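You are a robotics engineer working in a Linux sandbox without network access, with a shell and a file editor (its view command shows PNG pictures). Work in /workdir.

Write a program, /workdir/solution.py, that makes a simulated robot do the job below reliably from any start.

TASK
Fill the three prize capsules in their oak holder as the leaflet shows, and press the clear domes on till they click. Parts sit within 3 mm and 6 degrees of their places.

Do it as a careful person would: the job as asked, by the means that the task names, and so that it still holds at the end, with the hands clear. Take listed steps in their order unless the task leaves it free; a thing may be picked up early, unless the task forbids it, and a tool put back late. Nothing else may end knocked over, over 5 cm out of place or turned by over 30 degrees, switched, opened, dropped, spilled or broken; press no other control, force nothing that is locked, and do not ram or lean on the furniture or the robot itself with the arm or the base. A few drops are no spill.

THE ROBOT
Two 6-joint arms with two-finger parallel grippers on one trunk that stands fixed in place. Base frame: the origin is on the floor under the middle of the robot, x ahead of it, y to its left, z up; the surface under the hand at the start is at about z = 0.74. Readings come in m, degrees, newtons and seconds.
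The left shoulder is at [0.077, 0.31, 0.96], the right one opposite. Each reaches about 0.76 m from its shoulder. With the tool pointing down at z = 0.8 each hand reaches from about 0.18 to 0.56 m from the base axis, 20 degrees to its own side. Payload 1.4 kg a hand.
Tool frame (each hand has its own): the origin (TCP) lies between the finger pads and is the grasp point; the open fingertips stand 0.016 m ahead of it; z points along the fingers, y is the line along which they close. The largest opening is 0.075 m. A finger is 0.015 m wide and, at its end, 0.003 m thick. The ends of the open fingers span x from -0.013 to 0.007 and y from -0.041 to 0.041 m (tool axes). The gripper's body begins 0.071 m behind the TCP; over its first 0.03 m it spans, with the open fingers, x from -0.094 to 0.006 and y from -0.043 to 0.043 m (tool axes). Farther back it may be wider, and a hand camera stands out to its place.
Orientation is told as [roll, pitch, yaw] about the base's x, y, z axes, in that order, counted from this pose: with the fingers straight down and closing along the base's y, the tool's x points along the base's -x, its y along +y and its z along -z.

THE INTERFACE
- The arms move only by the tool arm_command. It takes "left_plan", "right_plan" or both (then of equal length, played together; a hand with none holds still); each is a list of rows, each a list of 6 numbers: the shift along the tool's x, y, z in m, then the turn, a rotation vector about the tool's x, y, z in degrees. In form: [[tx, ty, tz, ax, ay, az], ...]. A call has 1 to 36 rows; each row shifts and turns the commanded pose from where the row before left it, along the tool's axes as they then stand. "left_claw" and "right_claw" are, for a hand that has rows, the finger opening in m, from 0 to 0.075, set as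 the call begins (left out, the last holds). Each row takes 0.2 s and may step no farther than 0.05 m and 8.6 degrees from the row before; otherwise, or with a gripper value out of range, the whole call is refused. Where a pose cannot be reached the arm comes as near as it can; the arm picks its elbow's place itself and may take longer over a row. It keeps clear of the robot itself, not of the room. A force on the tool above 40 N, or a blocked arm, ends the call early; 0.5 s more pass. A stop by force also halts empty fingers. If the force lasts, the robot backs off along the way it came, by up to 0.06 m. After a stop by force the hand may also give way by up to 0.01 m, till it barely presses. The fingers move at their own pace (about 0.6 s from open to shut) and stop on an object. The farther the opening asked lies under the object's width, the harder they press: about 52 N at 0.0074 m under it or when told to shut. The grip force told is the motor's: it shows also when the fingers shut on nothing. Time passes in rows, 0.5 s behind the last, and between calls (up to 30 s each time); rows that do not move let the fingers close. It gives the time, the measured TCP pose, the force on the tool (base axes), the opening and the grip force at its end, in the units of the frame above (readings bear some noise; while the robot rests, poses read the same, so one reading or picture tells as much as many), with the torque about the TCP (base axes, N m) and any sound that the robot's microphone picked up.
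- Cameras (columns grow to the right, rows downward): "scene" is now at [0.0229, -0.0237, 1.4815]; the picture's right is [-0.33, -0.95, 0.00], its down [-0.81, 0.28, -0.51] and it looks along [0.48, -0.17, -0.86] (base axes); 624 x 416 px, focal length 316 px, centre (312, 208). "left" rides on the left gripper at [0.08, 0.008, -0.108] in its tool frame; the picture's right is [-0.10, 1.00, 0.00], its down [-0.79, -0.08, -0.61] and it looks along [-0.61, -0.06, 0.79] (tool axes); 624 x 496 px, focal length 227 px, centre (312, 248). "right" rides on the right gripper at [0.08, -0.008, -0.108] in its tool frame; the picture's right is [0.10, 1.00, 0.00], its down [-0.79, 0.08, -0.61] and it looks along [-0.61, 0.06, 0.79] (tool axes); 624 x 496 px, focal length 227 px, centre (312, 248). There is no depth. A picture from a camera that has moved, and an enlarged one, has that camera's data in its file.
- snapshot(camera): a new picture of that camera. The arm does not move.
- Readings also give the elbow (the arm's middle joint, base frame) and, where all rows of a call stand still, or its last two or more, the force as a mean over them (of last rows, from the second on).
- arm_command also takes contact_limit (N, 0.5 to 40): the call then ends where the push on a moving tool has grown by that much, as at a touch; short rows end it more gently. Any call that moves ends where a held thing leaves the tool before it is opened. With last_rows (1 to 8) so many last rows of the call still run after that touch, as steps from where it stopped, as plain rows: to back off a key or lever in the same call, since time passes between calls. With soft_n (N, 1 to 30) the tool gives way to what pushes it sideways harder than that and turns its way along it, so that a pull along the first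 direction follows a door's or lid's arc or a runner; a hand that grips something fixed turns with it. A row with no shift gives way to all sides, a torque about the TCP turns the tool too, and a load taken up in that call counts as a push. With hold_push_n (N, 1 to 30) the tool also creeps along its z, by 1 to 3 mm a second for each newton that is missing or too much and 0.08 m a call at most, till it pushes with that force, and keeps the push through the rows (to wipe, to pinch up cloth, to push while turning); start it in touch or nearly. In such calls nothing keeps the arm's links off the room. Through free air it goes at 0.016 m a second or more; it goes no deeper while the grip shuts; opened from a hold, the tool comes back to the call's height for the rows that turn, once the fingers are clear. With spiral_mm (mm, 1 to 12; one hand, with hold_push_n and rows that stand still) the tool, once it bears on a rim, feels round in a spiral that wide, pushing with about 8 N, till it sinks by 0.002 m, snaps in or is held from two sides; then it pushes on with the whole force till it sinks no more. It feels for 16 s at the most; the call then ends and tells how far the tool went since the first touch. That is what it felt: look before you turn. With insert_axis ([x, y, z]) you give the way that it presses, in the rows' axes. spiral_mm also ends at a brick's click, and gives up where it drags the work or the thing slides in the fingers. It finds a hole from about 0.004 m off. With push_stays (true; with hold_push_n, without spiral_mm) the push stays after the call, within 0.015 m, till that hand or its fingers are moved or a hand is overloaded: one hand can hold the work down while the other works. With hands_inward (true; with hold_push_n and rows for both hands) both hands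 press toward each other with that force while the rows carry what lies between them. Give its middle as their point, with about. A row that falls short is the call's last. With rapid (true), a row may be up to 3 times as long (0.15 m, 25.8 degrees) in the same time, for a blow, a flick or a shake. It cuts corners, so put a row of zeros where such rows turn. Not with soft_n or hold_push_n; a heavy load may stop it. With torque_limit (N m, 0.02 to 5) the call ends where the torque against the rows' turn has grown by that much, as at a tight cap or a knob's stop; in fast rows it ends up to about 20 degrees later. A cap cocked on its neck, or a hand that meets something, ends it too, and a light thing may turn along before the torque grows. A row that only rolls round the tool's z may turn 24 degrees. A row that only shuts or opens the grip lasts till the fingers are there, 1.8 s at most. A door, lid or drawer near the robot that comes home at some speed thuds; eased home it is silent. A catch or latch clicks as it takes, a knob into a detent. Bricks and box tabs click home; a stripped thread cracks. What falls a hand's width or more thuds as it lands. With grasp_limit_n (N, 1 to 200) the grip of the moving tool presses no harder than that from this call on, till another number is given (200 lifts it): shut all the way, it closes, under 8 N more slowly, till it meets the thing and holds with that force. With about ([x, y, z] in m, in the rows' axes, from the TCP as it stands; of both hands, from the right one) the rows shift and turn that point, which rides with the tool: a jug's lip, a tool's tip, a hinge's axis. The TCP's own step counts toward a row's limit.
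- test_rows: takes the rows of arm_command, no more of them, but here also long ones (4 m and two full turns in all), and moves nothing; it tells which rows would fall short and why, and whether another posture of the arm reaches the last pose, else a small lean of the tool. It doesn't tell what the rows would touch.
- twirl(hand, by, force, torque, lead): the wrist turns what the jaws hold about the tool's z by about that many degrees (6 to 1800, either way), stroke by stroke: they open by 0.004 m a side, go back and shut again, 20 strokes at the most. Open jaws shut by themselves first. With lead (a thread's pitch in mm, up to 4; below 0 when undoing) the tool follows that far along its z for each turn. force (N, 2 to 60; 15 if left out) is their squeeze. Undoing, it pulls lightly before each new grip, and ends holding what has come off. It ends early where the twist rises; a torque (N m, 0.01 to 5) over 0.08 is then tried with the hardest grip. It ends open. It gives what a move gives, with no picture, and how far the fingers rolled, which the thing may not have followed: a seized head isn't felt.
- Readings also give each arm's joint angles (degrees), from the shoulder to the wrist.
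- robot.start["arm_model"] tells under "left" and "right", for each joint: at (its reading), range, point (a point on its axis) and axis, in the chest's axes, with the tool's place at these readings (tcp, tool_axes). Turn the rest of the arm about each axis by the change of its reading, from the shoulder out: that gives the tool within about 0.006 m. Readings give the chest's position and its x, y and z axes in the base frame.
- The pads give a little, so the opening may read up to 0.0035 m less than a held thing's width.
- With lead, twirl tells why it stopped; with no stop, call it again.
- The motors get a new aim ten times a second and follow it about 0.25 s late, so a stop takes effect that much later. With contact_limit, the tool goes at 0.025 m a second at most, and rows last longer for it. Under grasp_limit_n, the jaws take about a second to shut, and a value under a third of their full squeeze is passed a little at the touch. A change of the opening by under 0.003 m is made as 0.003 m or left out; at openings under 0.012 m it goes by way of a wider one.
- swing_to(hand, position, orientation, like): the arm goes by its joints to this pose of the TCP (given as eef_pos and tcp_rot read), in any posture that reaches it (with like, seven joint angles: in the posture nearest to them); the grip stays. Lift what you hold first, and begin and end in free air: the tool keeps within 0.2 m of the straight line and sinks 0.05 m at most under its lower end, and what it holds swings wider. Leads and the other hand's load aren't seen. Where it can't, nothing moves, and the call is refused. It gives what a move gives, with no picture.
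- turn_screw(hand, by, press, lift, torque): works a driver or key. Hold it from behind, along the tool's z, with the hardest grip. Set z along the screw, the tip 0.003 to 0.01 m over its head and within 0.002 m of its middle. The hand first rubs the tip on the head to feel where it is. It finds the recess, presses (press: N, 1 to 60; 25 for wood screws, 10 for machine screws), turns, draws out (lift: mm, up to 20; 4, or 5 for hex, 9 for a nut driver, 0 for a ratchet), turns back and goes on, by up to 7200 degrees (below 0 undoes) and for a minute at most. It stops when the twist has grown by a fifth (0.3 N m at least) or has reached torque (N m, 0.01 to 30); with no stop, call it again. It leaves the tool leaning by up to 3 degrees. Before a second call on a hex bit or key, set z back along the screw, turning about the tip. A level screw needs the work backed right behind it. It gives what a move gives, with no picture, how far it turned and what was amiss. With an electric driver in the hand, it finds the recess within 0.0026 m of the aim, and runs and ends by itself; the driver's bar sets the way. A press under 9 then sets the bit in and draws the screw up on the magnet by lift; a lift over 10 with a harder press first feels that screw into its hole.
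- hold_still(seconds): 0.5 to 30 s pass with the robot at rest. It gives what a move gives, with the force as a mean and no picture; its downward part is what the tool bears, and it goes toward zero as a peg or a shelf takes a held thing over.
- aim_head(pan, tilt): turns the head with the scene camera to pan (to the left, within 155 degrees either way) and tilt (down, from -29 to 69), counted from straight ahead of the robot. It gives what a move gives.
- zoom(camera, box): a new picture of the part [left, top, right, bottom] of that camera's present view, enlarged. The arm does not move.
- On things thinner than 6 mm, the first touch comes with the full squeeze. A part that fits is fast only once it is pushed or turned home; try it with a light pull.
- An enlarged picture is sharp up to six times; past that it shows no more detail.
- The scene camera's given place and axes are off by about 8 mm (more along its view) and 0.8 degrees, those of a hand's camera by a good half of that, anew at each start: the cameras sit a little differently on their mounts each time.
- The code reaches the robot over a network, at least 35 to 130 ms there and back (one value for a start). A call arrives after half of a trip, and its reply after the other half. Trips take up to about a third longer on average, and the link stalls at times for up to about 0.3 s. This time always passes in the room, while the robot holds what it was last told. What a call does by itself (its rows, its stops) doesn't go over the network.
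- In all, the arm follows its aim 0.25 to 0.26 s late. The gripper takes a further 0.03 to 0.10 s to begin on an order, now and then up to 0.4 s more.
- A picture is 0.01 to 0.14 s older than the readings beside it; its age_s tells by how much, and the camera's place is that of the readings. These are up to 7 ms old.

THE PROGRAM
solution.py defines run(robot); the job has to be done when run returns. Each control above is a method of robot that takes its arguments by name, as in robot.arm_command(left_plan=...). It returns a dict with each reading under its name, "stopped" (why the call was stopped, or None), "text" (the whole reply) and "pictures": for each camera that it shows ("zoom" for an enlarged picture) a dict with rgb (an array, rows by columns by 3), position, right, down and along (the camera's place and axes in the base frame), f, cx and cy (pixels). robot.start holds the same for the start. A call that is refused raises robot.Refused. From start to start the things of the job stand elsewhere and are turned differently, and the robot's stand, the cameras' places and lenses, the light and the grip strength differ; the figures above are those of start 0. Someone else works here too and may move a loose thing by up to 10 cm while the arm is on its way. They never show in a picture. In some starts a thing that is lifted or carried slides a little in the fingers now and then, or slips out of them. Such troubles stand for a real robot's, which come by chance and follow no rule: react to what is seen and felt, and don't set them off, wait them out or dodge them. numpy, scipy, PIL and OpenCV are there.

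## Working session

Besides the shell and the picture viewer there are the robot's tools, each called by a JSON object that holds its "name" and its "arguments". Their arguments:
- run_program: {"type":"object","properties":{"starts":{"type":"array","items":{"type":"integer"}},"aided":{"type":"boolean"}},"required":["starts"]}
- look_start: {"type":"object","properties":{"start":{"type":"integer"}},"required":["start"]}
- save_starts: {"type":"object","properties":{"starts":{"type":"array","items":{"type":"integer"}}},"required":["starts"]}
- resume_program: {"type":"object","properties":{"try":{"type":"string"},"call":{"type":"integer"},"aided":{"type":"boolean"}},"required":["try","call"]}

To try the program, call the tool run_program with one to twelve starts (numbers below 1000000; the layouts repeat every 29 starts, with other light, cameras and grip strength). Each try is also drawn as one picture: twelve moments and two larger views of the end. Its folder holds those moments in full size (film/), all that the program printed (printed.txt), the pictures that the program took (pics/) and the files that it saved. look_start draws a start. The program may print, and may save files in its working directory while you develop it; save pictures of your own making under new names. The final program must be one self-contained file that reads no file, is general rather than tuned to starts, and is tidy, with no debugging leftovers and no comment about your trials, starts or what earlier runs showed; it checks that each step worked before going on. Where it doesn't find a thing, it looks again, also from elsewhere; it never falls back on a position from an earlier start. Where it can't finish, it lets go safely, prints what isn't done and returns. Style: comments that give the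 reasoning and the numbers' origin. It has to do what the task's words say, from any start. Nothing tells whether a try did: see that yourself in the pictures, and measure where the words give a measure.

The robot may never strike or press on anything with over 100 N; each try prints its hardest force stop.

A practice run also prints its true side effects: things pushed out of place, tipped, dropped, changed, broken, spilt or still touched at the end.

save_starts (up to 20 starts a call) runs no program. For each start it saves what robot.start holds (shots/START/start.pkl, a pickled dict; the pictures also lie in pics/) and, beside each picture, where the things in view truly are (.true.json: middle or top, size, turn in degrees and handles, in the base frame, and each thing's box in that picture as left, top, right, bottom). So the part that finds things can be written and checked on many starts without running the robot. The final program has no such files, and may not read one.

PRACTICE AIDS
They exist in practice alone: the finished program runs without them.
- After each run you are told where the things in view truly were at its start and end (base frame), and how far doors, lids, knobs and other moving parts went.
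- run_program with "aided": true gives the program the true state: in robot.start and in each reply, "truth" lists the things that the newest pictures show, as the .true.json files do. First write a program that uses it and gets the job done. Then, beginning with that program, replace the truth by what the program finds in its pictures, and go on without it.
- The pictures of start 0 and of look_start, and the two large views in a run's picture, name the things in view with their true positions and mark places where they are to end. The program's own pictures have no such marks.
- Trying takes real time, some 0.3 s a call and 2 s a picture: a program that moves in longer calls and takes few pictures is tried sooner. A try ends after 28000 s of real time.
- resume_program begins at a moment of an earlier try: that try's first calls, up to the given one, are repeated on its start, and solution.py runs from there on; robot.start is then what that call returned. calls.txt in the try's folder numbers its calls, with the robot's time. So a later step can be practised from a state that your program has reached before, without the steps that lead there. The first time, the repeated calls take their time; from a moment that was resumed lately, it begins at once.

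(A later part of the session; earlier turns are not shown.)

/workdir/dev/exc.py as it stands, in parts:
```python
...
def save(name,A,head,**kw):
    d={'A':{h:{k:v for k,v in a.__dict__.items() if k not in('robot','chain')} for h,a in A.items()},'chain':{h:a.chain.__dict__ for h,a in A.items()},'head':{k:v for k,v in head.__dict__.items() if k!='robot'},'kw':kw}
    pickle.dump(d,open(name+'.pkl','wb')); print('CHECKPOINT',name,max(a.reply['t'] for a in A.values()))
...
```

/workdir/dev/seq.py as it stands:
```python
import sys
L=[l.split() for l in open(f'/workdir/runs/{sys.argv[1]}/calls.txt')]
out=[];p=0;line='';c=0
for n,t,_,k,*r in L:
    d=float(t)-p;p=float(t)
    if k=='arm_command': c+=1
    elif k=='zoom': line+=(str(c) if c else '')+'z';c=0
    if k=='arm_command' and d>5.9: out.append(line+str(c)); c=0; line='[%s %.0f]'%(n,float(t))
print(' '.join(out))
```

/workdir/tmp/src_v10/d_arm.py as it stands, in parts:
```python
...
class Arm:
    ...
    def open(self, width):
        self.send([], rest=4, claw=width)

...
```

View /workdir/tmp/m.png

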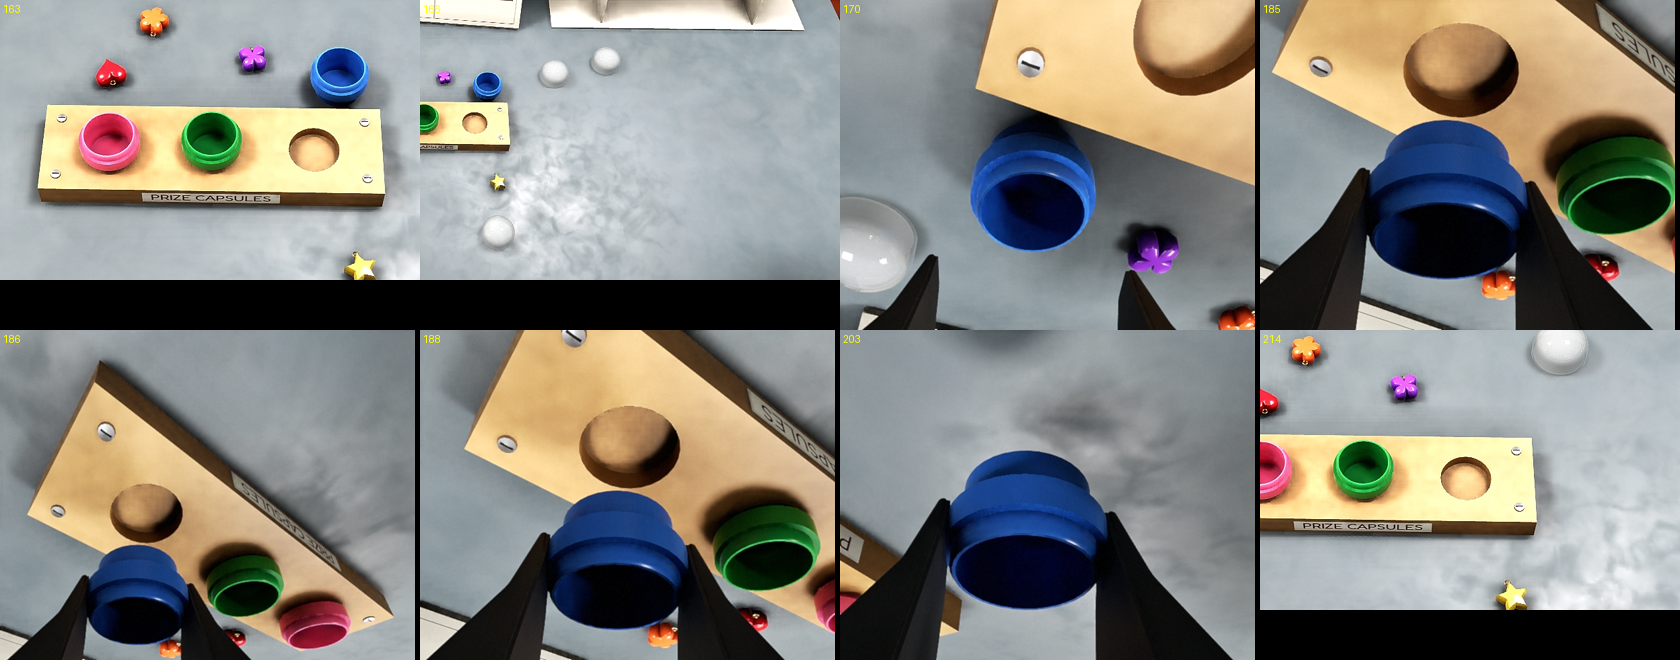

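{"name": "run_program", "arguments": {"starts": [167,174,175,176,177,178,179,180,181,182,183]}}

```text
start 167: the program ran to its end; ended at 1282 s after 664 calls; force stops 0; side effects: none; picture: runs/087_start167/film.png
truly, at the start (base frame, m): capsule cup middle [0.616, -0.007, 0.754], turned 144.0 degrees; puffy star charm middle [0.378, -0.113, 0.746], turned 82.0 degrees; capsule cup middle [0.585, 0.315, 0.754], turned 63.0 degrees; puffy heart charm middle [0.41, 0.068, 0.746], turned -58.0 degrees; capsule cup middle [0.448, 0.223, 0.754], turned 9.0 degrees; puffy flower charm middle [0.521, 0.111, 0.746], turned 1.0 degrees; capsule dome middle [0.547, -0.324, 0.754], turned -46.0 degrees; capsule dome middle [0.482, -0.158, 0.754], turned -6.0 degrees; capsule dome middle [0.606, -0.173, 0.754], turned -25.0 degrees; gumball bead middle [0.425, 0.495, 0.764], turned -90.0 degrees; gumball bead middle [0.425, 0.445, 0.764], turned -90.0 degrees; gumball bead middle [0.425, 0.545, 0.764], turned -90.0 degrees; bead rest middle [0.425, 0.495, 0.747], turned -90.0 degrees; dispenser tube middle [0.505, 0.395, 0.781], turned -90.0 degrees; dispenser lid middle [0.505, 0.47, 0.746], turned -90.0 degrees; catch cup middle [0.505, 0.545, 0.749], turned -90.0 degrees
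truly, at the end (base frame, m): capsule cup middle [0.459, 0.095, 0.765], turned -122.0 degrees; puffy star charm middle [0.46, 0.096, 0.76], turned -89.0 degrees; capsule cup middle [0.46, 0.019, 0.765], turned 45.0 degrees; puffy heart charm middle [0.46, 0.019, 0.76], turned -89.0 degrees; capsule cup middle [0.461, -0.055, 0.765], turned -21.0 degrees; puffy flower charm middle [0.461, -0.055, 0.76], turned -90.0 degrees; capsule dome middle [0.459, 0.095, 0.787], turned 0.0 degrees; capsule dome middle [0.46, 0.019, 0.787], turned 13.0 degrees; capsule dome middle [0.461, -0.055, 0.787], turned 15.0 degrees; gumball bead middle [0.425, 0.545, 0.764], turned -90.0 degrees; gumball bead middle [0.425, 0.495, 0.764], turned -90.0 degrees; gumball bead middle [0.425, 0.445, 0.764], turned -90.0 degrees; bead rest middle [0.425, 0.495, 0.747], turned -90.0 degrees; dispenser tube middle [0.505, 0.395, 0.781], turned -90.0 degrees; catch cup middle [0.505, 0.545, 0.749], turned -90.0 degrees; dispenser lid middle [0.505, 0.47, 0.746], turned -90.0 degrees
Trying again: the pink cup isn't where the head saw it
Done: three capsules filled and clicked shut.

start 174: the program ran to its end; ended at 1984 s after 973 calls; force stops 0; side effects: none; picture: runs/087_start174/film.png
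truly, at the start (base frame, m): capsule cup middle [0.637, 0.135, 0.754], turned -1.0 degrees; puffy star charm middle [0.46, -0.048, 0.746], turned -119.0 degrees; capsule cup middle [0.448, 0.219, 0.754], turned 127.0 degrees; puffy heart charm middle [0.39, 0.09, 0.746], turned 45.0 degrees; capsule cup middle [0.554, 0.163, 0.754], turned -105.0 degrees; puffy flower charm middle [0.524, 0.231, 0.746], turned -58.0 degrees; capsule dome middle [0.516, -0.4, 0.754], turned -139.0 degrees; capsule dome middle [0.659, -0.34, 0.754], turned -102.0 degrees; capsule dome middle [0.326, -0.2, 0.754], turned -52.0 degrees; gumball bead middle [0.475, 0.395, 0.764], turned -90.0 degrees; dispenser tube middle [0.555, 0.345, 0.781], turned -90.0 degrees; gumball bead middle [0.475, 0.445, 0.764], turned -90.0 degrees; bead rest middle [0.475, 0.445, 0.747], turned -90.0 degrees; puffy butterfly charm middle [0.601, -0.06, 0.746], turned -78.0 degrees; dispenser lid middle [0.555, 0.42, 0.746], turned -90.0 degrees
truly, at the end (base frame, m): capsule cup middle [0.509, 0.045, 0.765], turned -6.0 degrees; puffy star charm middle [0.51, 0.044, 0.76], turned -90.0 degrees; capsule cup middle [0.51, -0.03, 0.765], turned -160.0 degrees; puffy heart charm middle [0.51, -0.03, 0.76], turned 91.0 degrees; capsule cup middle [0.509, -0.105, 0.765], turned -121.0 degrees; puffy flower charm middle [0.508, -0.104, 0.76], turned -88.0 degrees; capsule dome middle [0.509, 0.045, 0.787], turned -94.0 degrees; capsule dome middle [0.51, -0.03, 0.787], turned -68.0 degrees; capsule dome middle [0.509, -0.105, 0.787], turned 70.0 degrees; gumball bead middle [0.475, 0.495, 0.764], turned -90.0 degrees; gumball bead middle [0.475, 0.445, 0.764], turned -90.0 degrees; bead rest middle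 [0.475, 0.445, 0.747], turned -90.0 degrees; gumball bead middle [0.475, 0.395, 0.764], turned -90.0 degrees; catch cup middle [0.555, 0.495, 0.749], turned -90.0 degrees; dispenser lid middle [0.555, 0.42, 0.746], turned -90.0 degrees; dispenser tube middle [0.555, 0.345, 0.781], turned -90.0 degrees
Trying again: the dome isn't where the head saw it
Done: three capsules filled and clicked shut.

start 175: the program ran to its end; ended at 1448 s after 778 calls; force stops 0; side effects: none; picture: runs/087_start175/film.png
truly, at the start (base frame, m): capsule cup middle [0.278, 0.215, 0.754], turned 48.0 degrees; puffy star charm middle [0.59, 0.282, 0.746], turned 76.0 degrees; capsule cup middle [0.422, 0.224, 0.754], turned 36.0 degrees; puffy heart charm middle [0.385, -0.135, 0.746], turned 124.0 degrees; puffy flower charm middle [0.473, 0.36, 0.746], turned 7.0 degrees; capsule dome middle [0.339, 0.066, 0.754], turned 111.0 degrees; capsule dome middle [0.563, -0.272, 0.754], turned -7.0 degrees; capsule dome middle [0.538, -0.083, 0.754], turned -39.0 degrees; dispenser tube middle [0.505, 0.445, 0.781], turned -90.0 degrees; gumball bead middle [0.425, 0.495, 0.764], turned -90.0 degrees; gumball bead middle [0.425, 0.545, 0.764], turned -90.0 degrees; puffy butterfly charm middle [0.551, 0.04, 0.746], turned -78.0 degrees; bead rest middle [0.425, 0.545, 0.747], turned -90.0 degrees; dispenser lid middle [0.505, 0.52, 0.746], turned -90.0 degrees; gumball bead middle [0.425, 0.595, 0.764], turned -90.0 degrees
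truly, at the end (base frame, m): capsule cup middle [0.459, 0.145, 0.765], turned -17.0 degrees; puffy star charm middle [0.46, 0.145, 0.76], turned -91.0 degrees; capsule cup middle [0.459, 0.07, 0.765], turned 42.0 degrees; puffy heart charm middle [0.461, 0.07, 0.76], turned -89.0 degrees; capsule cup middle [0.459, -0.005, 0.765], turned -173.0 degrees; puffy flower charm middle [0.459, -0.004, 0.76], turned -88.0 degrees; capsule dome middle [0.459, 0.145, 0.787], turned 132.0 degrees; capsule dome middle [0.459, 0.07, 0.787], turned 31.0 degrees; capsule dome middle [0.459, -0.005, 0.787], turned -27.0 degrees; gumball bead middle [0.425, 0.545, 0.764], turned -90.0 degrees; gumball bead middle [0.425, 0.495, 0.764], turned -90.0 degrees; gumball bead middle [0.425, 0.595, 0.764], turned -90.0 degrees; bead rest middle [0.425, 0.545, 0.747], turned -90.0 degrees; dispenser tube middle [0.505, 0.445, 0.781], turned -90.0 degrees; dispenser lid middle [0.505, 0.52, 0.746], turned -90.0 degrees; catch cup middle [0.505, 0.595, 0.749], turned -90.0 degrees
Done: three capsules filled and clicked shut.

start 176: the program ran to its end; ended at 1274 s after 669 calls; force stops 0; side effects: none; picture: runs/087_start176/film.png
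truly, at the start (base frame, m): capsule cup middle [0.48, 0.258, 0.754], turned -154.0 degrees; puffy star charm middle [0.542, 0.088, 0.746], turned -23.0 degrees; capsule cup middle [0.425, 0.371, 0.754], turned -136.0 degrees; puffy heart charm middle [0.375, 0.146, 0.746], turned 9.0 degrees; capsule cup middle [0.64, 0.144, 0.754], turned -78.0 degrees; puffy flower charm middle [0.385, -0.111, 0.746], turned -123.0 degrees; capsule dome middle [0.542, -0.018, 0.754], turned -100.0 degrees; capsule dome middle [0.375, -0.225, 0.754], turned 42.0 degrees; capsule dome middle [0.519, -0.107, 0.754], turned -122.0 degrees; dispenser tube middle [0.505, 0.445, 0.781], turned -90.0 degrees; gumball bead middle [0.425, 0.495, 0.764], turned -90.0 degrees; puffy butterfly charm middle [0.551, 0.04, 0.746], turned -78.0 degrees; gumball bead middle [0.425, 0.545, 0.764], turned -90.0 degrees; bead rest middle [0.425, 0.545, 0.747], turned -90.0 degrees; dispenser lid middle [0.505, 0.52, 0.746], turned -90.0 degrees
truly, at the end (base frame, m): capsule cup middle [0.46, 0.144, 0.765], turned -173.0 degrees; capsule cup middle [0.46, 0.069, 0.765], turned -173.0 degrees; puffy heart charm middle [0.46, 0.069, 0.76], turned -90.0 degrees; capsule cup middle [0.468, 0.014, 0.774], turned -98.0 degrees; puffy flower charm middle [0.469, 0.015, 0.769], turned -62.0 degrees; capsule dome middle [0.46, 0.144, 0.787], turned -77.0 degrees; capsule dome middle [0.468, 0.014, 0.796], turned 74.0 degrees; capsule dome middle [0.46, 0.069, 0.787], turned -102.0 degrees; gumball bead middle [0.425, 0.495, 0.764], turned -90.0 degrees; gumball bead middle [0.425, 0.545, 0.764], turned -90.0 degrees; gumball bead middle [0.425, 0.595, 0.764], turned -90.0 degrees; bead rest middle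 [0.425, 0.545, 0.747], turned -90.0 degrees; dispenser tube middle [0.505, 0.445, 0.781], turned -90.0 degrees; dispenser lid middle [0.505, 0.52, 0.746], turned -90.0 degrees; catch cup middle [0.505, 0.595, 0.749], turned -90.0 degrees
Not done: the flower shows 8.5 mm off its place.

start 177: the program ran to its end; ended at 1282 s after 702 calls; force stops 0; side effects: none; picture: runs/087_start177/film.png
truly, at the start (base frame, m): capsule cup middle [0.342, 0.296, 0.754], turned -42.0 degrees; puffy star charm middle [0.531, -0.028, 0.746], turned 28.0 degrees; capsule cup middle [0.454, 0.291, 0.754], turned 119.0 degrees; puffy heart charm middle [0.357, 0.004, 0.746], turned 118.0 degrees; capsule cup middle [0.535, 0.244, 0.754], turned 60.0 degrees; puffy flower charm middle [0.34, 0.089, 0.746], turned 54.0 degrees; capsule dome middle [0.566, 0.118, 0.754], turned -143.0 degrees; capsule dome middle [0.502, -0.204, 0.754], turned 42.0 degrees; capsule dome middle [0.521, -0.094, 0.754], turned 71.0 degrees; dispenser tube middle [0.505, 0.445, 0.781], turned -90.0 degrees; gumball bead middle [0.425, 0.495, 0.764], turned -90.0 degrees; gumball bead middle [0.425, 0.545, 0.764], turned -90.0 degrees; bead rest middle [0.425, 0.545, 0.747], turned -90.0 degrees; dispenser lid middle [0.505, 0.52, 0.746], turned -90.0 degrees; gumball bead middle [0.425, 0.595, 0.764], turned -90.0 degrees; puffy butterfly charm middle [0.551, 0.04, 0.746], turned -78.0 degrees
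truly, at the end (base frame, m): capsule cup middle [0.461, 0.144, 0.765], turned -91.0 degrees; puffy star charm middle [0.461, 0.144, 0.76], turned -90.0 degrees; capsule cup middle [0.461, 0.07, 0.765], turned 97.0 degrees; puffy heart charm middle [0.461, 0.07, 0.76], turned -90.0 degrees; capsule cup middle [0.46, -0.004, 0.765], turned -8.0 degrees; puffy flower charm middle [0.462, -0.004, 0.76], turned -91.0 degrees; capsule dome middle [0.461, 0.144, 0.787], turned -148.0 degrees; capsule dome middle [0.461, 0.07, 0.787], turned 73.0 degrees; capsule dome middle [0.46, -0.004, 0.787], turned 85.0 degrees; gumball bead middle [0.425, 0.495, 0.764], turned -90.0 degrees; gumball bead middle [0.425, 0.545, 0.764], turned -90.0 degrees; gumball bead middle [0.425, 0.595, 0.764], turned -90.0 degrees; bead rest middle [0.425, 0.545, 0.747], turned -90.0 degrees; dispenser tube middle [0.505, 0.445, 0.781], turned -90.0 degrees; dispenser lid middle [0.505, 0.52, 0.746], turned -90.0 degrees; catch cup middle [0.505, 0.595, 0.749], turned -90.0 degrees
Done: three capsules filled and clicked shut.

start 178: the program ran to its end; ended at 1295 s after 669 calls; force stops 0; side effects: none; picture: runs/087_start178/film.png
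truly, at the start (base frame, m): capsule cup middle [0.604, 0.35, 0.754], turned -121.0 degrees; puffy star charm middle [0.51, 0.069, 0.746], turned 163.0 degrees; capsule cup middle [0.399, 0.083, 0.754], turned -143.0 degrees; puffy heart charm middle [0.518, 0.133, 0.746], turned -27.0 degrees; capsule cup middle [0.479, 0.193, 0.754], turned -102.0 degrees; puffy flower charm middle [0.486, 0.263, 0.746], turned -54.0 degrees; capsule dome middle [0.529, -0.295, 0.754], turned 88.0 degrees; capsule dome middle [0.44, -0.161, 0.754], turned 103.0 degrees; capsule dome middle [0.372, -0.073, 0.754], turned -111.0 degrees; dispenser tube middle [0.505, 0.395, 0.781], turned -90.0 degrees; gumball bead middle [0.425, 0.445, 0.764], turned -90.0 degrees; puffy butterfly charm middle [0.551, -0.01, 0.746], turned -78.0 degrees; gumball bead middle [0.425, 0.495, 0.764], turned -90.0 degrees; bead rest middle [0.425, 0.495, 0.747], turned -90.0 degrees; dispenser lid middle [0.505, 0.47, 0.746], turned -90.0 degrees; gumball bead middle [0.425, 0.545, 0.764], turned -90.0 degrees
truly, at the end (base frame, m): capsule cup middle [0.46, 0.094, 0.765], turned -143.0 degrees; puffy star charm middle [0.462, 0.094, 0.76], turned -89.0 degrees; capsule cup middle [0.46, 0.019, 0.765], turned -163.0 degrees; puffy heart charm middle [0.46, 0.02, 0.76], turned -92.0 degrees; capsule cup middle [0.46, -0.055, 0.765], turned -124.0 degrees; puffy flower charm middle [0.461, -0.055, 0.76], turned -90.0 degrees; capsule dome middle [0.46, 0.019, 0.787], turned 110.0 degrees; capsule dome middle [0.46, -0.055, 0.787], turned 113.0 degrees; capsule dome middle [0.46, 0.094, 0.787], turned -89.0 degrees; gumball bead middle [0.425, 0.495, 0.764], turned -90.0 degrees; gumball bead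 middle [0.425, 0.545, 0.764], turned -90.0 degrees; gumball bead middle [0.425, 0.445, 0.764], turned -90.0 degrees; bead rest middle [0.425, 0.495, 0.747], turned -90.0 degrees; dispenser tube middle [0.505, 0.395, 0.781], turned -90.0 degrees; dispenser lid middle [0.505, 0.47, 0.746], turned -90.0 degrees; catch cup middle [0.505, 0.545, 0.749], turned -90.0 degrees
Done: three capsules filled and clicked shut.

start 179: the program ran to its end; ended at 1495 s after 758 calls; force stops 0; side effects: none; picture: runs/087_start179/film.png
truly, at the start (base frame, m): capsule cup middle [0.536, 0.311, 0.754], turned -22.0 degrees; puffy star charm middle [0.686, 0.099, 0.746], turned -76.0 degrees; capsule cup middle [0.395, 0.297, 0.754], turned -25.0 degrees; puffy heart charm middle [0.433, 0.109, 0.746], turned -69.0 degrees; capsule cup middle [0.493, 0.233, 0.754], turned -109.0 degrees; puffy flower charm middle [0.651, -0.13, 0.746], turned -22.0 degrees; capsule dome middle [0.576, 0.116, 0.754], turned 47.0 degrees; capsule dome middle [0.555, -0.151, 0.754], turned 55.0 degrees; capsule dome middle [0.542, -0.273, 0.754], turned 81.0 degrees; gumball bead middle [0.475, 0.495, 0.764], turned -90.0 degrees; gumball bead middle [0.475, 0.545, 0.764], turned -90.0 degrees; bead rest middle [0.475, 0.545, 0.747], turned -90.0 degrees; dispenser lid middle [0.555, 0.52, 0.746], turned -90.0 degrees; gumball bead middle [0.475, 0.595, 0.764], turned -90.0 degrees; catch cup middle [0.555, 0.595, 0.749], turned -90.0 degrees; puffy butterfly charm middle [0.601, 0.04, 0.746], turned -78.0 degrees
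truly, at the end (base frame, m): capsule cup middle [0.511, 0.144, 0.765], turned -49.0 degrees; puffy star charm middle [0.511, 0.145, 0.76], turned -92.0 degrees; capsule cup middle [0.51, 0.069, 0.765], turned 1.0 degrees; puffy heart charm middle [0.511, 0.068, 0.76], turned -88.0 degrees; capsule cup middle [0.511, -0.005, 0.765], turned -124.0 degrees; puffy flower charm middle [0.511, -0.004, 0.76], turned -90.0 degrees; capsule dome middle [0.511, 0.144, 0.787], turned 37.0 degrees; capsule dome middle [0.51, 0.069, 0.787], turned 79.0 degrees; capsule dome middle [0.511, -0.005, 0.787], turned 108.0 degrees; gumball bead middle [0.475, 0.495, 0.764], turned -90.0 degrees; gumball bead middle [0.475, 0.545, 0.764], turned -90.0 degrees; gumball bead middle [0.475, 0.595, 0.764], turned -90.0 degrees; bead rest middle [0.475, 0.545, 0.747], turned -90.0 degrees; dispenser tube middle [0.555, 0.445, 0.781], turned -90.0 degrees; dispenser lid middle [0.555, 0.52, 0.746], turned -90.0 degrees; catch cup middle [0.555, 0.595, 0.749], turned -90.0 degrees
Done: three capsules filled and clicked shut.

start 180: the program ran to its end; ended at 1234 s after 663 calls; force stops 0; side effects: none; picture: runs/087_start180/film.png
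truly, at the start (base frame, m): capsule cup middle [0.496, 0.247, 0.754], turned 168.0 degrees; puffy star charm middle [0.38, 0.254, 0.746], turned -1.0 degrees; capsule cup middle [0.552, 0.127, 0.754], turned 0.0 degrees; puffy heart charm middle [0.416, 0.362, 0.746], turned -49.0 degrees; capsule cup middle [0.596, 0.229, 0.754], turned -60.0 degrees; puffy flower charm middle [0.526, -0.09, 0.746], turned 50.0 degrees; capsule dome middle [0.439, -0.178, 0.754], turned 125.0 degrees; capsule dome middle [0.558, -0.177, 0.754], turned 71.0 degrees; capsule dome middle [0.431, -0.273, 0.754], turned 4.0 degrees; dispenser tube middle [0.505, 0.445, 0.781], turned -90.0 degrees; puffy butterfly charm middle [0.551, 0.04, 0.746], turned -78.0 degrees; gumball bead middle [0.425, 0.495, 0.764], turned -90.0 degrees; gumball bead middle [0.425, 0.545, 0.764], turned -90.0 degrees; bead rest middle [0.425, 0.545, 0.747], turned -90.0 degrees; dispenser lid middle [0.505, 0.52, 0.746], turned -90.0 degrees; gumball bead middle [0.425, 0.595, 0.764], turned -90.0 degrees
truly, at the end (base frame, m): capsule cup middle [0.459, 0.145, 0.765], turned 142.0 degrees; puffy star charm middle [0.46, 0.145, 0.76], turned -92.0 degrees; capsule cup middle [0.459, 0.07, 0.765], turned -11.0 degrees; puffy heart charm middle [0.459, 0.07, 0.76], turned -90.0 degrees; capsule cup middle [0.46, -0.005, 0.765], turned -136.0 degrees; puffy flower charm middle [0.461, -0.004, 0.76], turned -90.0 degrees; capsule dome middle [0.459, 0.07, 0.787], turned 150.0 degrees; capsule dome middle [0.459, 0.145, 0.787], turned 106.0 degrees; capsule dome middle [0.46, -0.005, 0.787], turned 37.0 degrees; gumball bead middle [0.425, 0.495, 0.764], turned -90.0 degrees; gumball bead middle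 [0.425, 0.545, 0.764], turned -90.0 degrees; gumball bead middle [0.425, 0.595, 0.764], turned -90.0 degrees; bead rest middle [0.425, 0.545, 0.747], turned -90.0 degrees; dispenser tube middle [0.505, 0.445, 0.781], turned -90.0 degrees; dispenser lid middle [0.505, 0.52, 0.746], turned -90.0 degrees; catch cup middle [0.505, 0.595, 0.749], turned -90.0 degrees
Done: three capsules filled and clicked shut.

start 181: the program ran to its end; ended at 1322 s after 700 calls; force stops 0; side effects: none; picture: runs/087_start181/film.png
truly, at the start (base frame, m): capsule cup middle [0.52, 0.079, 0.754], turned 38.0 degrees; puffy star charm middle [0.505, -0.241, 0.746], turned 42.0 degrees; capsule cup middle [0.599, -0.001, 0.754], turned 79.0 degrees; puffy heart charm middle [0.516, 0.159, 0.746], turned 115.0 degrees; capsule cup middle [0.321, 0.107, 0.754], turned 57.0 degrees; puffy flower charm middle [0.381, -0.13, 0.746], turned -40.0 degrees; capsule dome middle [0.612, -0.192, 0.754], turned 140.0 degrees; capsule dome middle [0.605, -0.296, 0.754], turned 110.0 degrees; capsule dome middle [0.402, -0.403, 0.754], turned 71.0 degrees; puffy butterfly charm middle [0.551, -0.06, 0.746], turned -78.0 degrees; dispenser tube middle [0.505, 0.345, 0.781], turned -90.0 degrees; gumball bead middle [0.425, 0.395, 0.764], turned -90.0 degrees
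truly, at the end (base frame, m): capsule cup middle [0.459, 0.044, 0.765], turned -34.0 degrees; puffy star charm middle [0.46, 0.044, 0.76], turned -90.0 degrees; capsule cup middle [0.46, -0.029, 0.765], turned 31.0 degrees; puffy heart charm middle [0.46, -0.03, 0.76], turned -87.0 degrees; capsule cup middle [0.46, -0.104, 0.765], turned 26.0 degrees; puffy flower charm middle [0.46, -0.103, 0.76], turned -90.0 degrees; capsule dome middle [0.46, -0.029, 0.787], turned 163.0 degrees; capsule dome middle [0.46, -0.104, 0.787], turned 128.0 degrees; capsule dome middle [0.459, 0.044, 0.787], turned 126.0 degrees; gumball bead middle [0.425, 0.495, 0.764], turned -90.0 degrees; gumball bead middle [0.425, 0.445, 0.764], turned -90.0 degrees; bead rest middle [0.425, 0.445, 0.747], turned -90.0 degrees; gumball bead middle [0.425, 0.395, 0.764], turned -90.0 degrees; catch cup middle [0.505, 0.495, 0.749], turned -90.0 degrees; dispenser lid middle [0.505, 0.42, 0.746], turned -90.0 degrees; dispenser tube middle [0.505, 0.345, 0.781], turned -90.0 degrees
Done: three capsules filled and clicked shut.

start 182: the program ran to its end; ended at 1153 s after 597 calls; force stops 0; side effects: none; picture: runs/087_start182/film.png
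truly, at the start (base frame, m): capsule cup middle [0.423, 0.043, 0.754], turned -169.0 degrees; puffy star charm middle [0.446, -0.208, 0.746], turned -53.0 degrees; capsule cup middle [0.367, 0.173, 0.754], turned 110.0 degrees; puffy heart charm middle [0.636, -0.005, 0.746], turned -90.0 degrees; capsule cup middle [0.572, 0.208, 0.754], turned -55.0 degrees; puffy flower charm middle [0.52, 0.141, 0.746], turned -36.0 degrees; capsule dome middle [0.456, -0.268, 0.754], turned 66.0 degrees; capsule dome middle [0.623, -0.394, 0.754], turned 155.0 degrees; capsule dome middle [0.427, -0.089, 0.754], turned 51.0 degrees; gumball bead middle [0.475, 0.395, 0.764], turned -90.0 degrees; dispenser tube middle [0.555, 0.345, 0.781], turned -90.0 degrees; gumball bead middle [0.475, 0.445, 0.764], turned -90.0 degrees; bead rest middle [0.475, 0.445, 0.747], turned -90.0 degrees; dispenser lid middle [0.555, 0.42, 0.746], turned -90.0 degrees; gumball bead middle [0.475, 0.495, 0.764], turned -90.0 degrees; puffy butterfly charm middle [0.601, -0.06, 0.746], turned -78.0 degrees
truly, at the end (base frame, m): capsule cup middle [0.511, 0.044, 0.765], turned -174.0 degrees; puffy star charm middle [0.512, 0.046, 0.76], turned -90.0 degrees; capsule cup middle [0.509, -0.031, 0.765], turned 82.0 degrees; puffy heart charm middle [0.509, -0.031, 0.76], turned -88.0 degrees; capsule cup middle [0.509, -0.105, 0.765], turned -53.0 degrees; puffy flower charm middle [0.509, -0.104, 0.76], turned -90.0 degrees; capsule dome middle [0.509, -0.031, 0.787], turned 89.0 degrees; capsule dome middle [0.509, -0.105, 0.787], turned -172.0 degrees; capsule dome middle [0.511, 0.044, 0.787], turned 69.0 degrees; gumball bead middle [0.475, 0.495, 0.764], turned -90.0 degrees; gumball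 bead middle [0.475, 0.445, 0.764], turned -90.0 degrees; bead rest middle [0.475, 0.445, 0.747], turned -90.0 degrees; gumball bead middle [0.475, 0.395, 0.764], turned -90.0 degrees; catch cup middle [0.555, 0.495, 0.749], turned -90.0 degrees; dispenser lid middle [0.555, 0.42, 0.746], turned -90.0 degrees; dispenser tube middle [0.555, 0.345, 0.781], turned -90.0 degrees
Done: three capsules filled and clicked shut.

start 183: the program ran to its end; ended at 1188 s after 487 calls; force stops 0; side effects: none; picture: runs/087_start183/film.png
truly, at the start (base frame, m): capsule cup middle [0.37, 0.144, 0.754], turned -18.0 degrees; puffy star charm middle [0.585, 0.124, 0.746], turned 17.0 degrees; capsule cup middle [0.515, 0.2, 0.754], turned -42.0 degrees; puffy heart charm middle [0.414, -0.015, 0.746], turned 159.0 degrees; capsule cup middle [0.589, 0.37, 0.754], turned 12.0 degrees; puffy flower charm middle [0.631, -0.036, 0.746], turned 149.0 degrees; capsule dome middle [0.503, -0.216, 0.754], turned 133.0 degrees; capsule dome middle [0.61, 0.039, 0.754], turned 142.0 degrees; capsule dome middle [0.397, -0.119, 0.754], turned -133.0 degrees; puffy butterfly charm middle [0.551, -0.01, 0.746], turned -78.0 degrees; dispenser tube middle [0.505, 0.395, 0.781], turned -90.0 degrees; gumball bead middle [0.425, 0.445, 0.764], turned -90.0 degrees; gumball bead middle [0.425, 0.495, 0.764], turned -90.0 degrees; bead rest middle [0.425, 0.495, 0.747], turned -90.0 degrees
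truly, at the end (base frame, m): capsule cup middle [0.46, 0.094, 0.765], turned -17.0 degrees; puffy star charm middle [0.462, 0.094, 0.76], turned -90.0 degrees; capsule cup middle [0.46, 0.019, 0.765], turned -65.0 degrees; puffy heart charm middle [0.388, -0.013, 0.746], turned 159.0 degrees; capsule cup middle [0.46, -0.056, 0.765], turned -28.0 degrees; puffy flower charm middle [0.631, -0.036, 0.746], turned 149.0 degrees; capsule dome middle [0.503, -0.216, 0.754], turned 133.0 degrees; capsule dome middle [0.61, 0.039, 0.754], turned 142.0 degrees; capsule dome middle [0.397, -0.119, 0.754], turned -133.0 degrees; gumball bead middle [0.425, 0.545, 0.764], turned -90.0 degrees; gumball bead middle [0.425, 0.495, 0.764], turned -90.0 degrees; gumball bead middle [0.425, 0.445, 0.764], turned -90.0 degrees; bead rest middle [0.425, 0.495, 0.747], turned -90.0 degrees; dispenser tube middle [0.505, 0.395, 0.781], turned -90.0 degrees; catch cup middle [0.505, 0.545, 0.749], turned -90.0 degrees; dispenser lid middle [0.505, 0.47, 0.746], turned -90.0 degrees
Trying again: no star shows
Trying again: no star shows
Trying again: no star shows
Trying again: no star shows
Trying again: no star shows
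Trying again: no star shows
Trying again: no star shows
Trying again: no star shows
Trying again: no star shows
Trying again: no star shows
Trying again: no star shows
Trying again: no star shows
Trying again: no star shows
Trying again: no star shows
Not done: the star in the pink cup, and what comes after it.
```

```bash
cd /workdir; for s in 174 176 183; do python3 dev/seq.py 087_start$s | cut -c1-1500; done; python3 - <<'E'
from PIL import Image, ImageDraw
import glob, json
def zs(s): return sorted(glob.glob(f'runs/087_start{s}/pics/*zoom.png'), key=lambda f:int(f.split('/')[-1].split('_')[0]))
fs=zs(176)[-14:]+zs(174)[-2:]
z=zs(183); fs+=[f for f in z if 195<int(f.split('/')[-1].split('_')[0])<262][:14]
W,H=330,250
im=Image.new('RGB',(W*6,H*5))
for i,f in enumerate(fs[:30]):
    p=Image.open(f).convert('RGB'); p.thumbnail((W,H)); im.paste(p,((i%6)*W,(i//6)*H)); ImageDraw.Draw(im).text(((i%6)*W+3,(i//6)*H+3),f[14:17]+' '+f.split('/')[-1][:4],fill=(255,255,0))
im.save('tmp/m.png')
E
grep -n "def charm_in" -A48 src/*.py | cut -d- -f3- | cut -c1-140; grep -n "def likeness" -A16 src/c_vision.py
```

```text
2zzz1 [9 25]1zz1z1z1z1z1 [27 54]zz1 [30 64]zz1z1z1z1z1 [47 94]1zzzzzzzz1 [57 116]1z13zzz10 [88 168]1zzzz1 [94 178]1z9zzz8 [119 225]1zzzz1 [125 238]1z9zzz12 [154 294]1zzzzzz1 [162 308]1z11zz2z6 [189 355]1zzzz1 [195 367]1zz1 [200 377]z19 [221 415]zz2 [226 426]1zzzzzz1 [234 439]z9zz1z7 [258 483]1zzzz1 [264 494]zz1 [268 504]z15 [285 540]zz1 [289 551]1z15 [307 590]1zz1 [312 600]z15zz2 [334 647]1 [335 654]1z17 [355 702]2 [357 709]zz2 [362 721]1 [363 729]1z18 [384 778]2 [386 786]zz2 [391 798]1 [392 805]1z18 [413 856]2 [415 864]zz1 [419 875]1z15 [437 916]1zz1z18zz1 [466 976]z14 [482 1005]zz2 [487 1017]1 [488 1025]1z20 [511 1071]2 [513 1079]zz1 [517 1090]z14 [533 1119]zz1 [537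 1128]z22 [561 1173]zz2 [566 1185]zzzzzz1 [573 1196]1z8zz4z7 [600 1248]1zzzz1 [606 1259]zz1 [610 1269]z15 [627 1297]zz1 [631 1308]z18 [651 1344]zz1 [655 1355]z21zz1 [682 1403]z14 [698 1433]zz1 [702 1444]z14zz2 [723 1486]zzzzzz1 [730 1499]1z2 [735 1514]1zzzzz1 [742 1526]z7 [751 1548]zz2z10 [768 1579]1zzzz1 [774 1591]1z21 [798 1642]1zzzz1 [804 1654]1zz2 [810 1666]1z23 [836 1713]zzzzzzzzz1 [846 1726]z10zz3z9 [875 1782]zzzz1 [880 1794]1z18 [901 1840]1zzzz1 [907 1851]zz2 [912 1863]zzzzz1 [918 1872]z7 [927 1893]zz1z6 [939 1916]zzzz1 [944 1925]zz3z17
2 [2 10]zzz1 [9 24]zz1z1z1z1z1 [26 56]zz1 [29 67]1zz1z1z1z1z1 [49 99]zzzzzzzz1 [58 117]z8zzz13 [86 166]zzzz1 [91 174]1z10zzz8 [117 224]zzzz1 [122 236]1z10zzz7 [147 287]1zzzzzz1 [155 300]z11zz2z5 [180 344]zzzz1 [185 354]zz1z15zz2 [211 397]zzzzzz1 [218 407]z8zz2z6 [241 451]zzzz1 [246 461]zz1z16zz1z16zz2 [295 547]zzzzzz1 [302 560]1z7zz2z7 [326 604]1zzzz1 [332 615]zz1 [336 624]z17 [355 658]zz1 [359 666]z19 [380 704]zz1 [384 713]z17 [403 746]zz1 [407 755]z15 [424 787]zz1 [428 796]z17 [447 830]zz2 [452 841]zzzzzz1 [459 853]1z12zz3z6 [488 905]zzzz1 [493 914]z18 [513 956]zzzzzzzzz1 [523 969]z9zz1z6 [546 1014]1zzzz1 [552 1026]z20 [574 1072]zzzz1 [579 1083]zz2 [584 1094]zzzzz1 [590 1102]z8zz2z5 [612 1145]1zzzz1 [618 1157]1zz2 [624 1171]2 [626 1180]1z16 [645 1220]11 [656 1246]1zzzz1 [662 1258]1zz2
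2 [2 11]zzz1 [9 26]zz1z1z1z1z1 [26 58]zz1 [29 69]zz1z1z1z1z1 [46 100]zzzz1 [51 115]z17 [70 154]zzzzzzzz1 [79 173]z7zzz9 [102 219]zzzz1 [107 229]1z9zzz15 [139 289]zzzz1 [144 298]1z11 [158 329]1zzz10 [175 364]1zzzzzz1 [183 378]1z8 [194 401]zz2z6 [207 424]zzzzzz1 [214 438]z1z1 [220 454]1 [221 462]z1z1 [227 479]zzzzzz1 [234 493]z1z1 [240 509]1 [241 517]z1z1 [247 533]zzzzzz1 [254 547]z1z1 [260 563]1 [261 571]z1z1 [267 587]zzzzzz1 [274 602]z1z1 [280 618]1 [281 626]z1z1 [287 642]zzzzzz1 [294 657]z1z1 [300 673]1 [301 681]z1z1 [307 697]zzzzzz1 [314 712]z1z1 [320 729]1 [321 736]z1z1 [327 753]zzzzzz1 [334 768]z1z1 [340 784]1 [341 791]z1z1 [347 808]zzzzzz1 [354 822]z1z1 [360 838]1 [361 846]z1z1 [367 862]zzzzzz1 [374 876]z1z1 [380 892]1 [381 900]z1z1 [387 916]zzzzzz1 [394 930]z1z1 [400 946]1 [401 954]z1z1 [407 970]zzzzzz1 [414 985]z1z1 [420 1000]1 [421 1008]z1z1 [427 1024]zzzzzz1 [434 1038]z1z1 [440 1054]1 [441 1062]z1z1 [447 1078]zzzzzz1 [454 1093]z1z1 [460 1109]1 [461 1117]z1z1 [467 1133]zzzzzz1 [474 1148]z1z1 [480 1164]1 [481 1172]z1z1
src/c_vision.py:350:def charm_in(view, charm, cup, yaws, veiled=False):
    """The pose of the charm on the floor of this cup (a Thing), at one of these yaws (degrees).

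    In there its sides are too dark for edges, so its lit top is matched as an area, in the
    picture redrawn as if seen from straight above. The loop decides between like ways round.
    """
    cell, half, reach = 0.15 * MM, 130, 40  # the last two in cells
    ticks = np.arange(-half, half + 1) * cell
    plane = np.dstack([*np.meshgrid(ticks, ticks), np.full((len(ticks),) * 2, CUP_FLOOR + 11.2 * MM)])
    pixels = view.project(apply(cup.where, plane))
    at_rim = view.on_level(pixels, cup.where[2, 3] + CUP_HEIGHT) - cup.where[:3, 3]
    in_sight = np.hypot(at_rim[..., 0], at_rim[..., 1]) < CUP_MOUTH - 1 * MM
    own, other = (np.cos((shape.colour[0] - np.array([0, 120, 240])) * DEG) for shape in (charm, cup.shape))
    tint = sample(view.rgb, pixels) @ (own - other)  # above 0 for the charm's colour, below for the cup's
    if veiled:  # through a dome the colours are so faint that its own tint counts; over half in sight is cup
        tint -= np.percentile(tint[in_sight], 40)
    share = np.clip((tint / max(np.percentile(tint[in_sight], 90), 1) - 0.1) / 0.8, 0, 1) * in_sight
    votes, scores, poses = np.float32(2 * share - in_sight), [], []
    for yaw in np.multiply(yaws, DEG):
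        face = np.zeros((2 * (half - reach) + 1,) * 2, np.uint8)
        for sector in charm.face:
            corners = sector @ turn(UP * yaw)[:2, :2].T / cell + half - reach
            cv2.fillConvexPoly(face, np.int32(hull_of(corners) * 16), 1, shift=4)
        match = cv2.matchTemplate(votes, cv2.GaussianBlur(np.float32(face), (0, 0), 2), cv2.TM_CCORR)
        _, score, _, place = cv2.minMaxLoc(match)
        scores.append(score / max(share.sum(), 1))
        poses.append(cup.where @ upright([*(np.array(place) - reach) * cell, CUP_FLOOR], yaw))
    scores = np.array(scores)
    best = np.flatnonzero(scores >= maximum_filter1d(scores, 61, mode="wrap"))
    ways = [(scores[k], way) for k in best for way in ways_round(charm, poses[k])]
    signs = loop_signs(view.behind(rim_pieces(cup.where)), charm, [way for _, way in ways])
    return ways[np.argmax([score for score, _ in ways] + 0.5 * signs)][1]


def dome_in(view, goal):
    """Where a dome hangs that has missed this goal: from above it is a milky disc, however it tilts."""
    shifts = level_grid(20 * MM, 0.5 * MM)[:, None]
    inner, outer = (sample(view.tone.min(2), view.project(apply(goal, ring(radius, 12 * MM)) + shifts))
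                    for radius in (DOME.radius - 1.5 * MM, DOME.radius + 1.5 * MM))
    return shifted(goal, shifts[(inner - outer).mean(1).argmax(), 0])


def ways_round(charm, where):
    """The poses in which a charm has the same outline as in this one."""
    return variants(where, yaws=np.arange(charm.folds) * 360 / charm.folds)


104:    def likeness(self, shape):
105-        """From 0 to 1 for each pixel: how well it has that thing's colour."""
106-        if shape.colour not in self.colours:
107-            hue, hue_range, chroma = shape.colour
108-            off = np.abs((self.hue - hue + 180) % 360 - 180) / hue_range
109-            strong = np.clip(self.chroma / chroma * 1.5 - 1, 0, 1)
110-            self.colours[shape.colour] = np.clip(2.5 - 2 * off, 0, 1) * strong
111-        return self.colours[shape.colour]
112-
113-    def grain(self, width):
114-        """The way that edges run, as cosine and sine of twice their angle; faint ones count too."""
115-        width = round(width)
116-        if width not in self.grains:
117-            grey = cv2.GaussianBlur(self.tone.mean(2), (0, 0), 0.35 * width)
118-            down, right = np.gradient(grey)
119-            field = np.dstack([right ** 2 - down ** 2, 2 * right * down])
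120-            self.grains[width] = field / (right ** 2 + down ** 2 + (0.12 / width) ** 2)[..., None]
```

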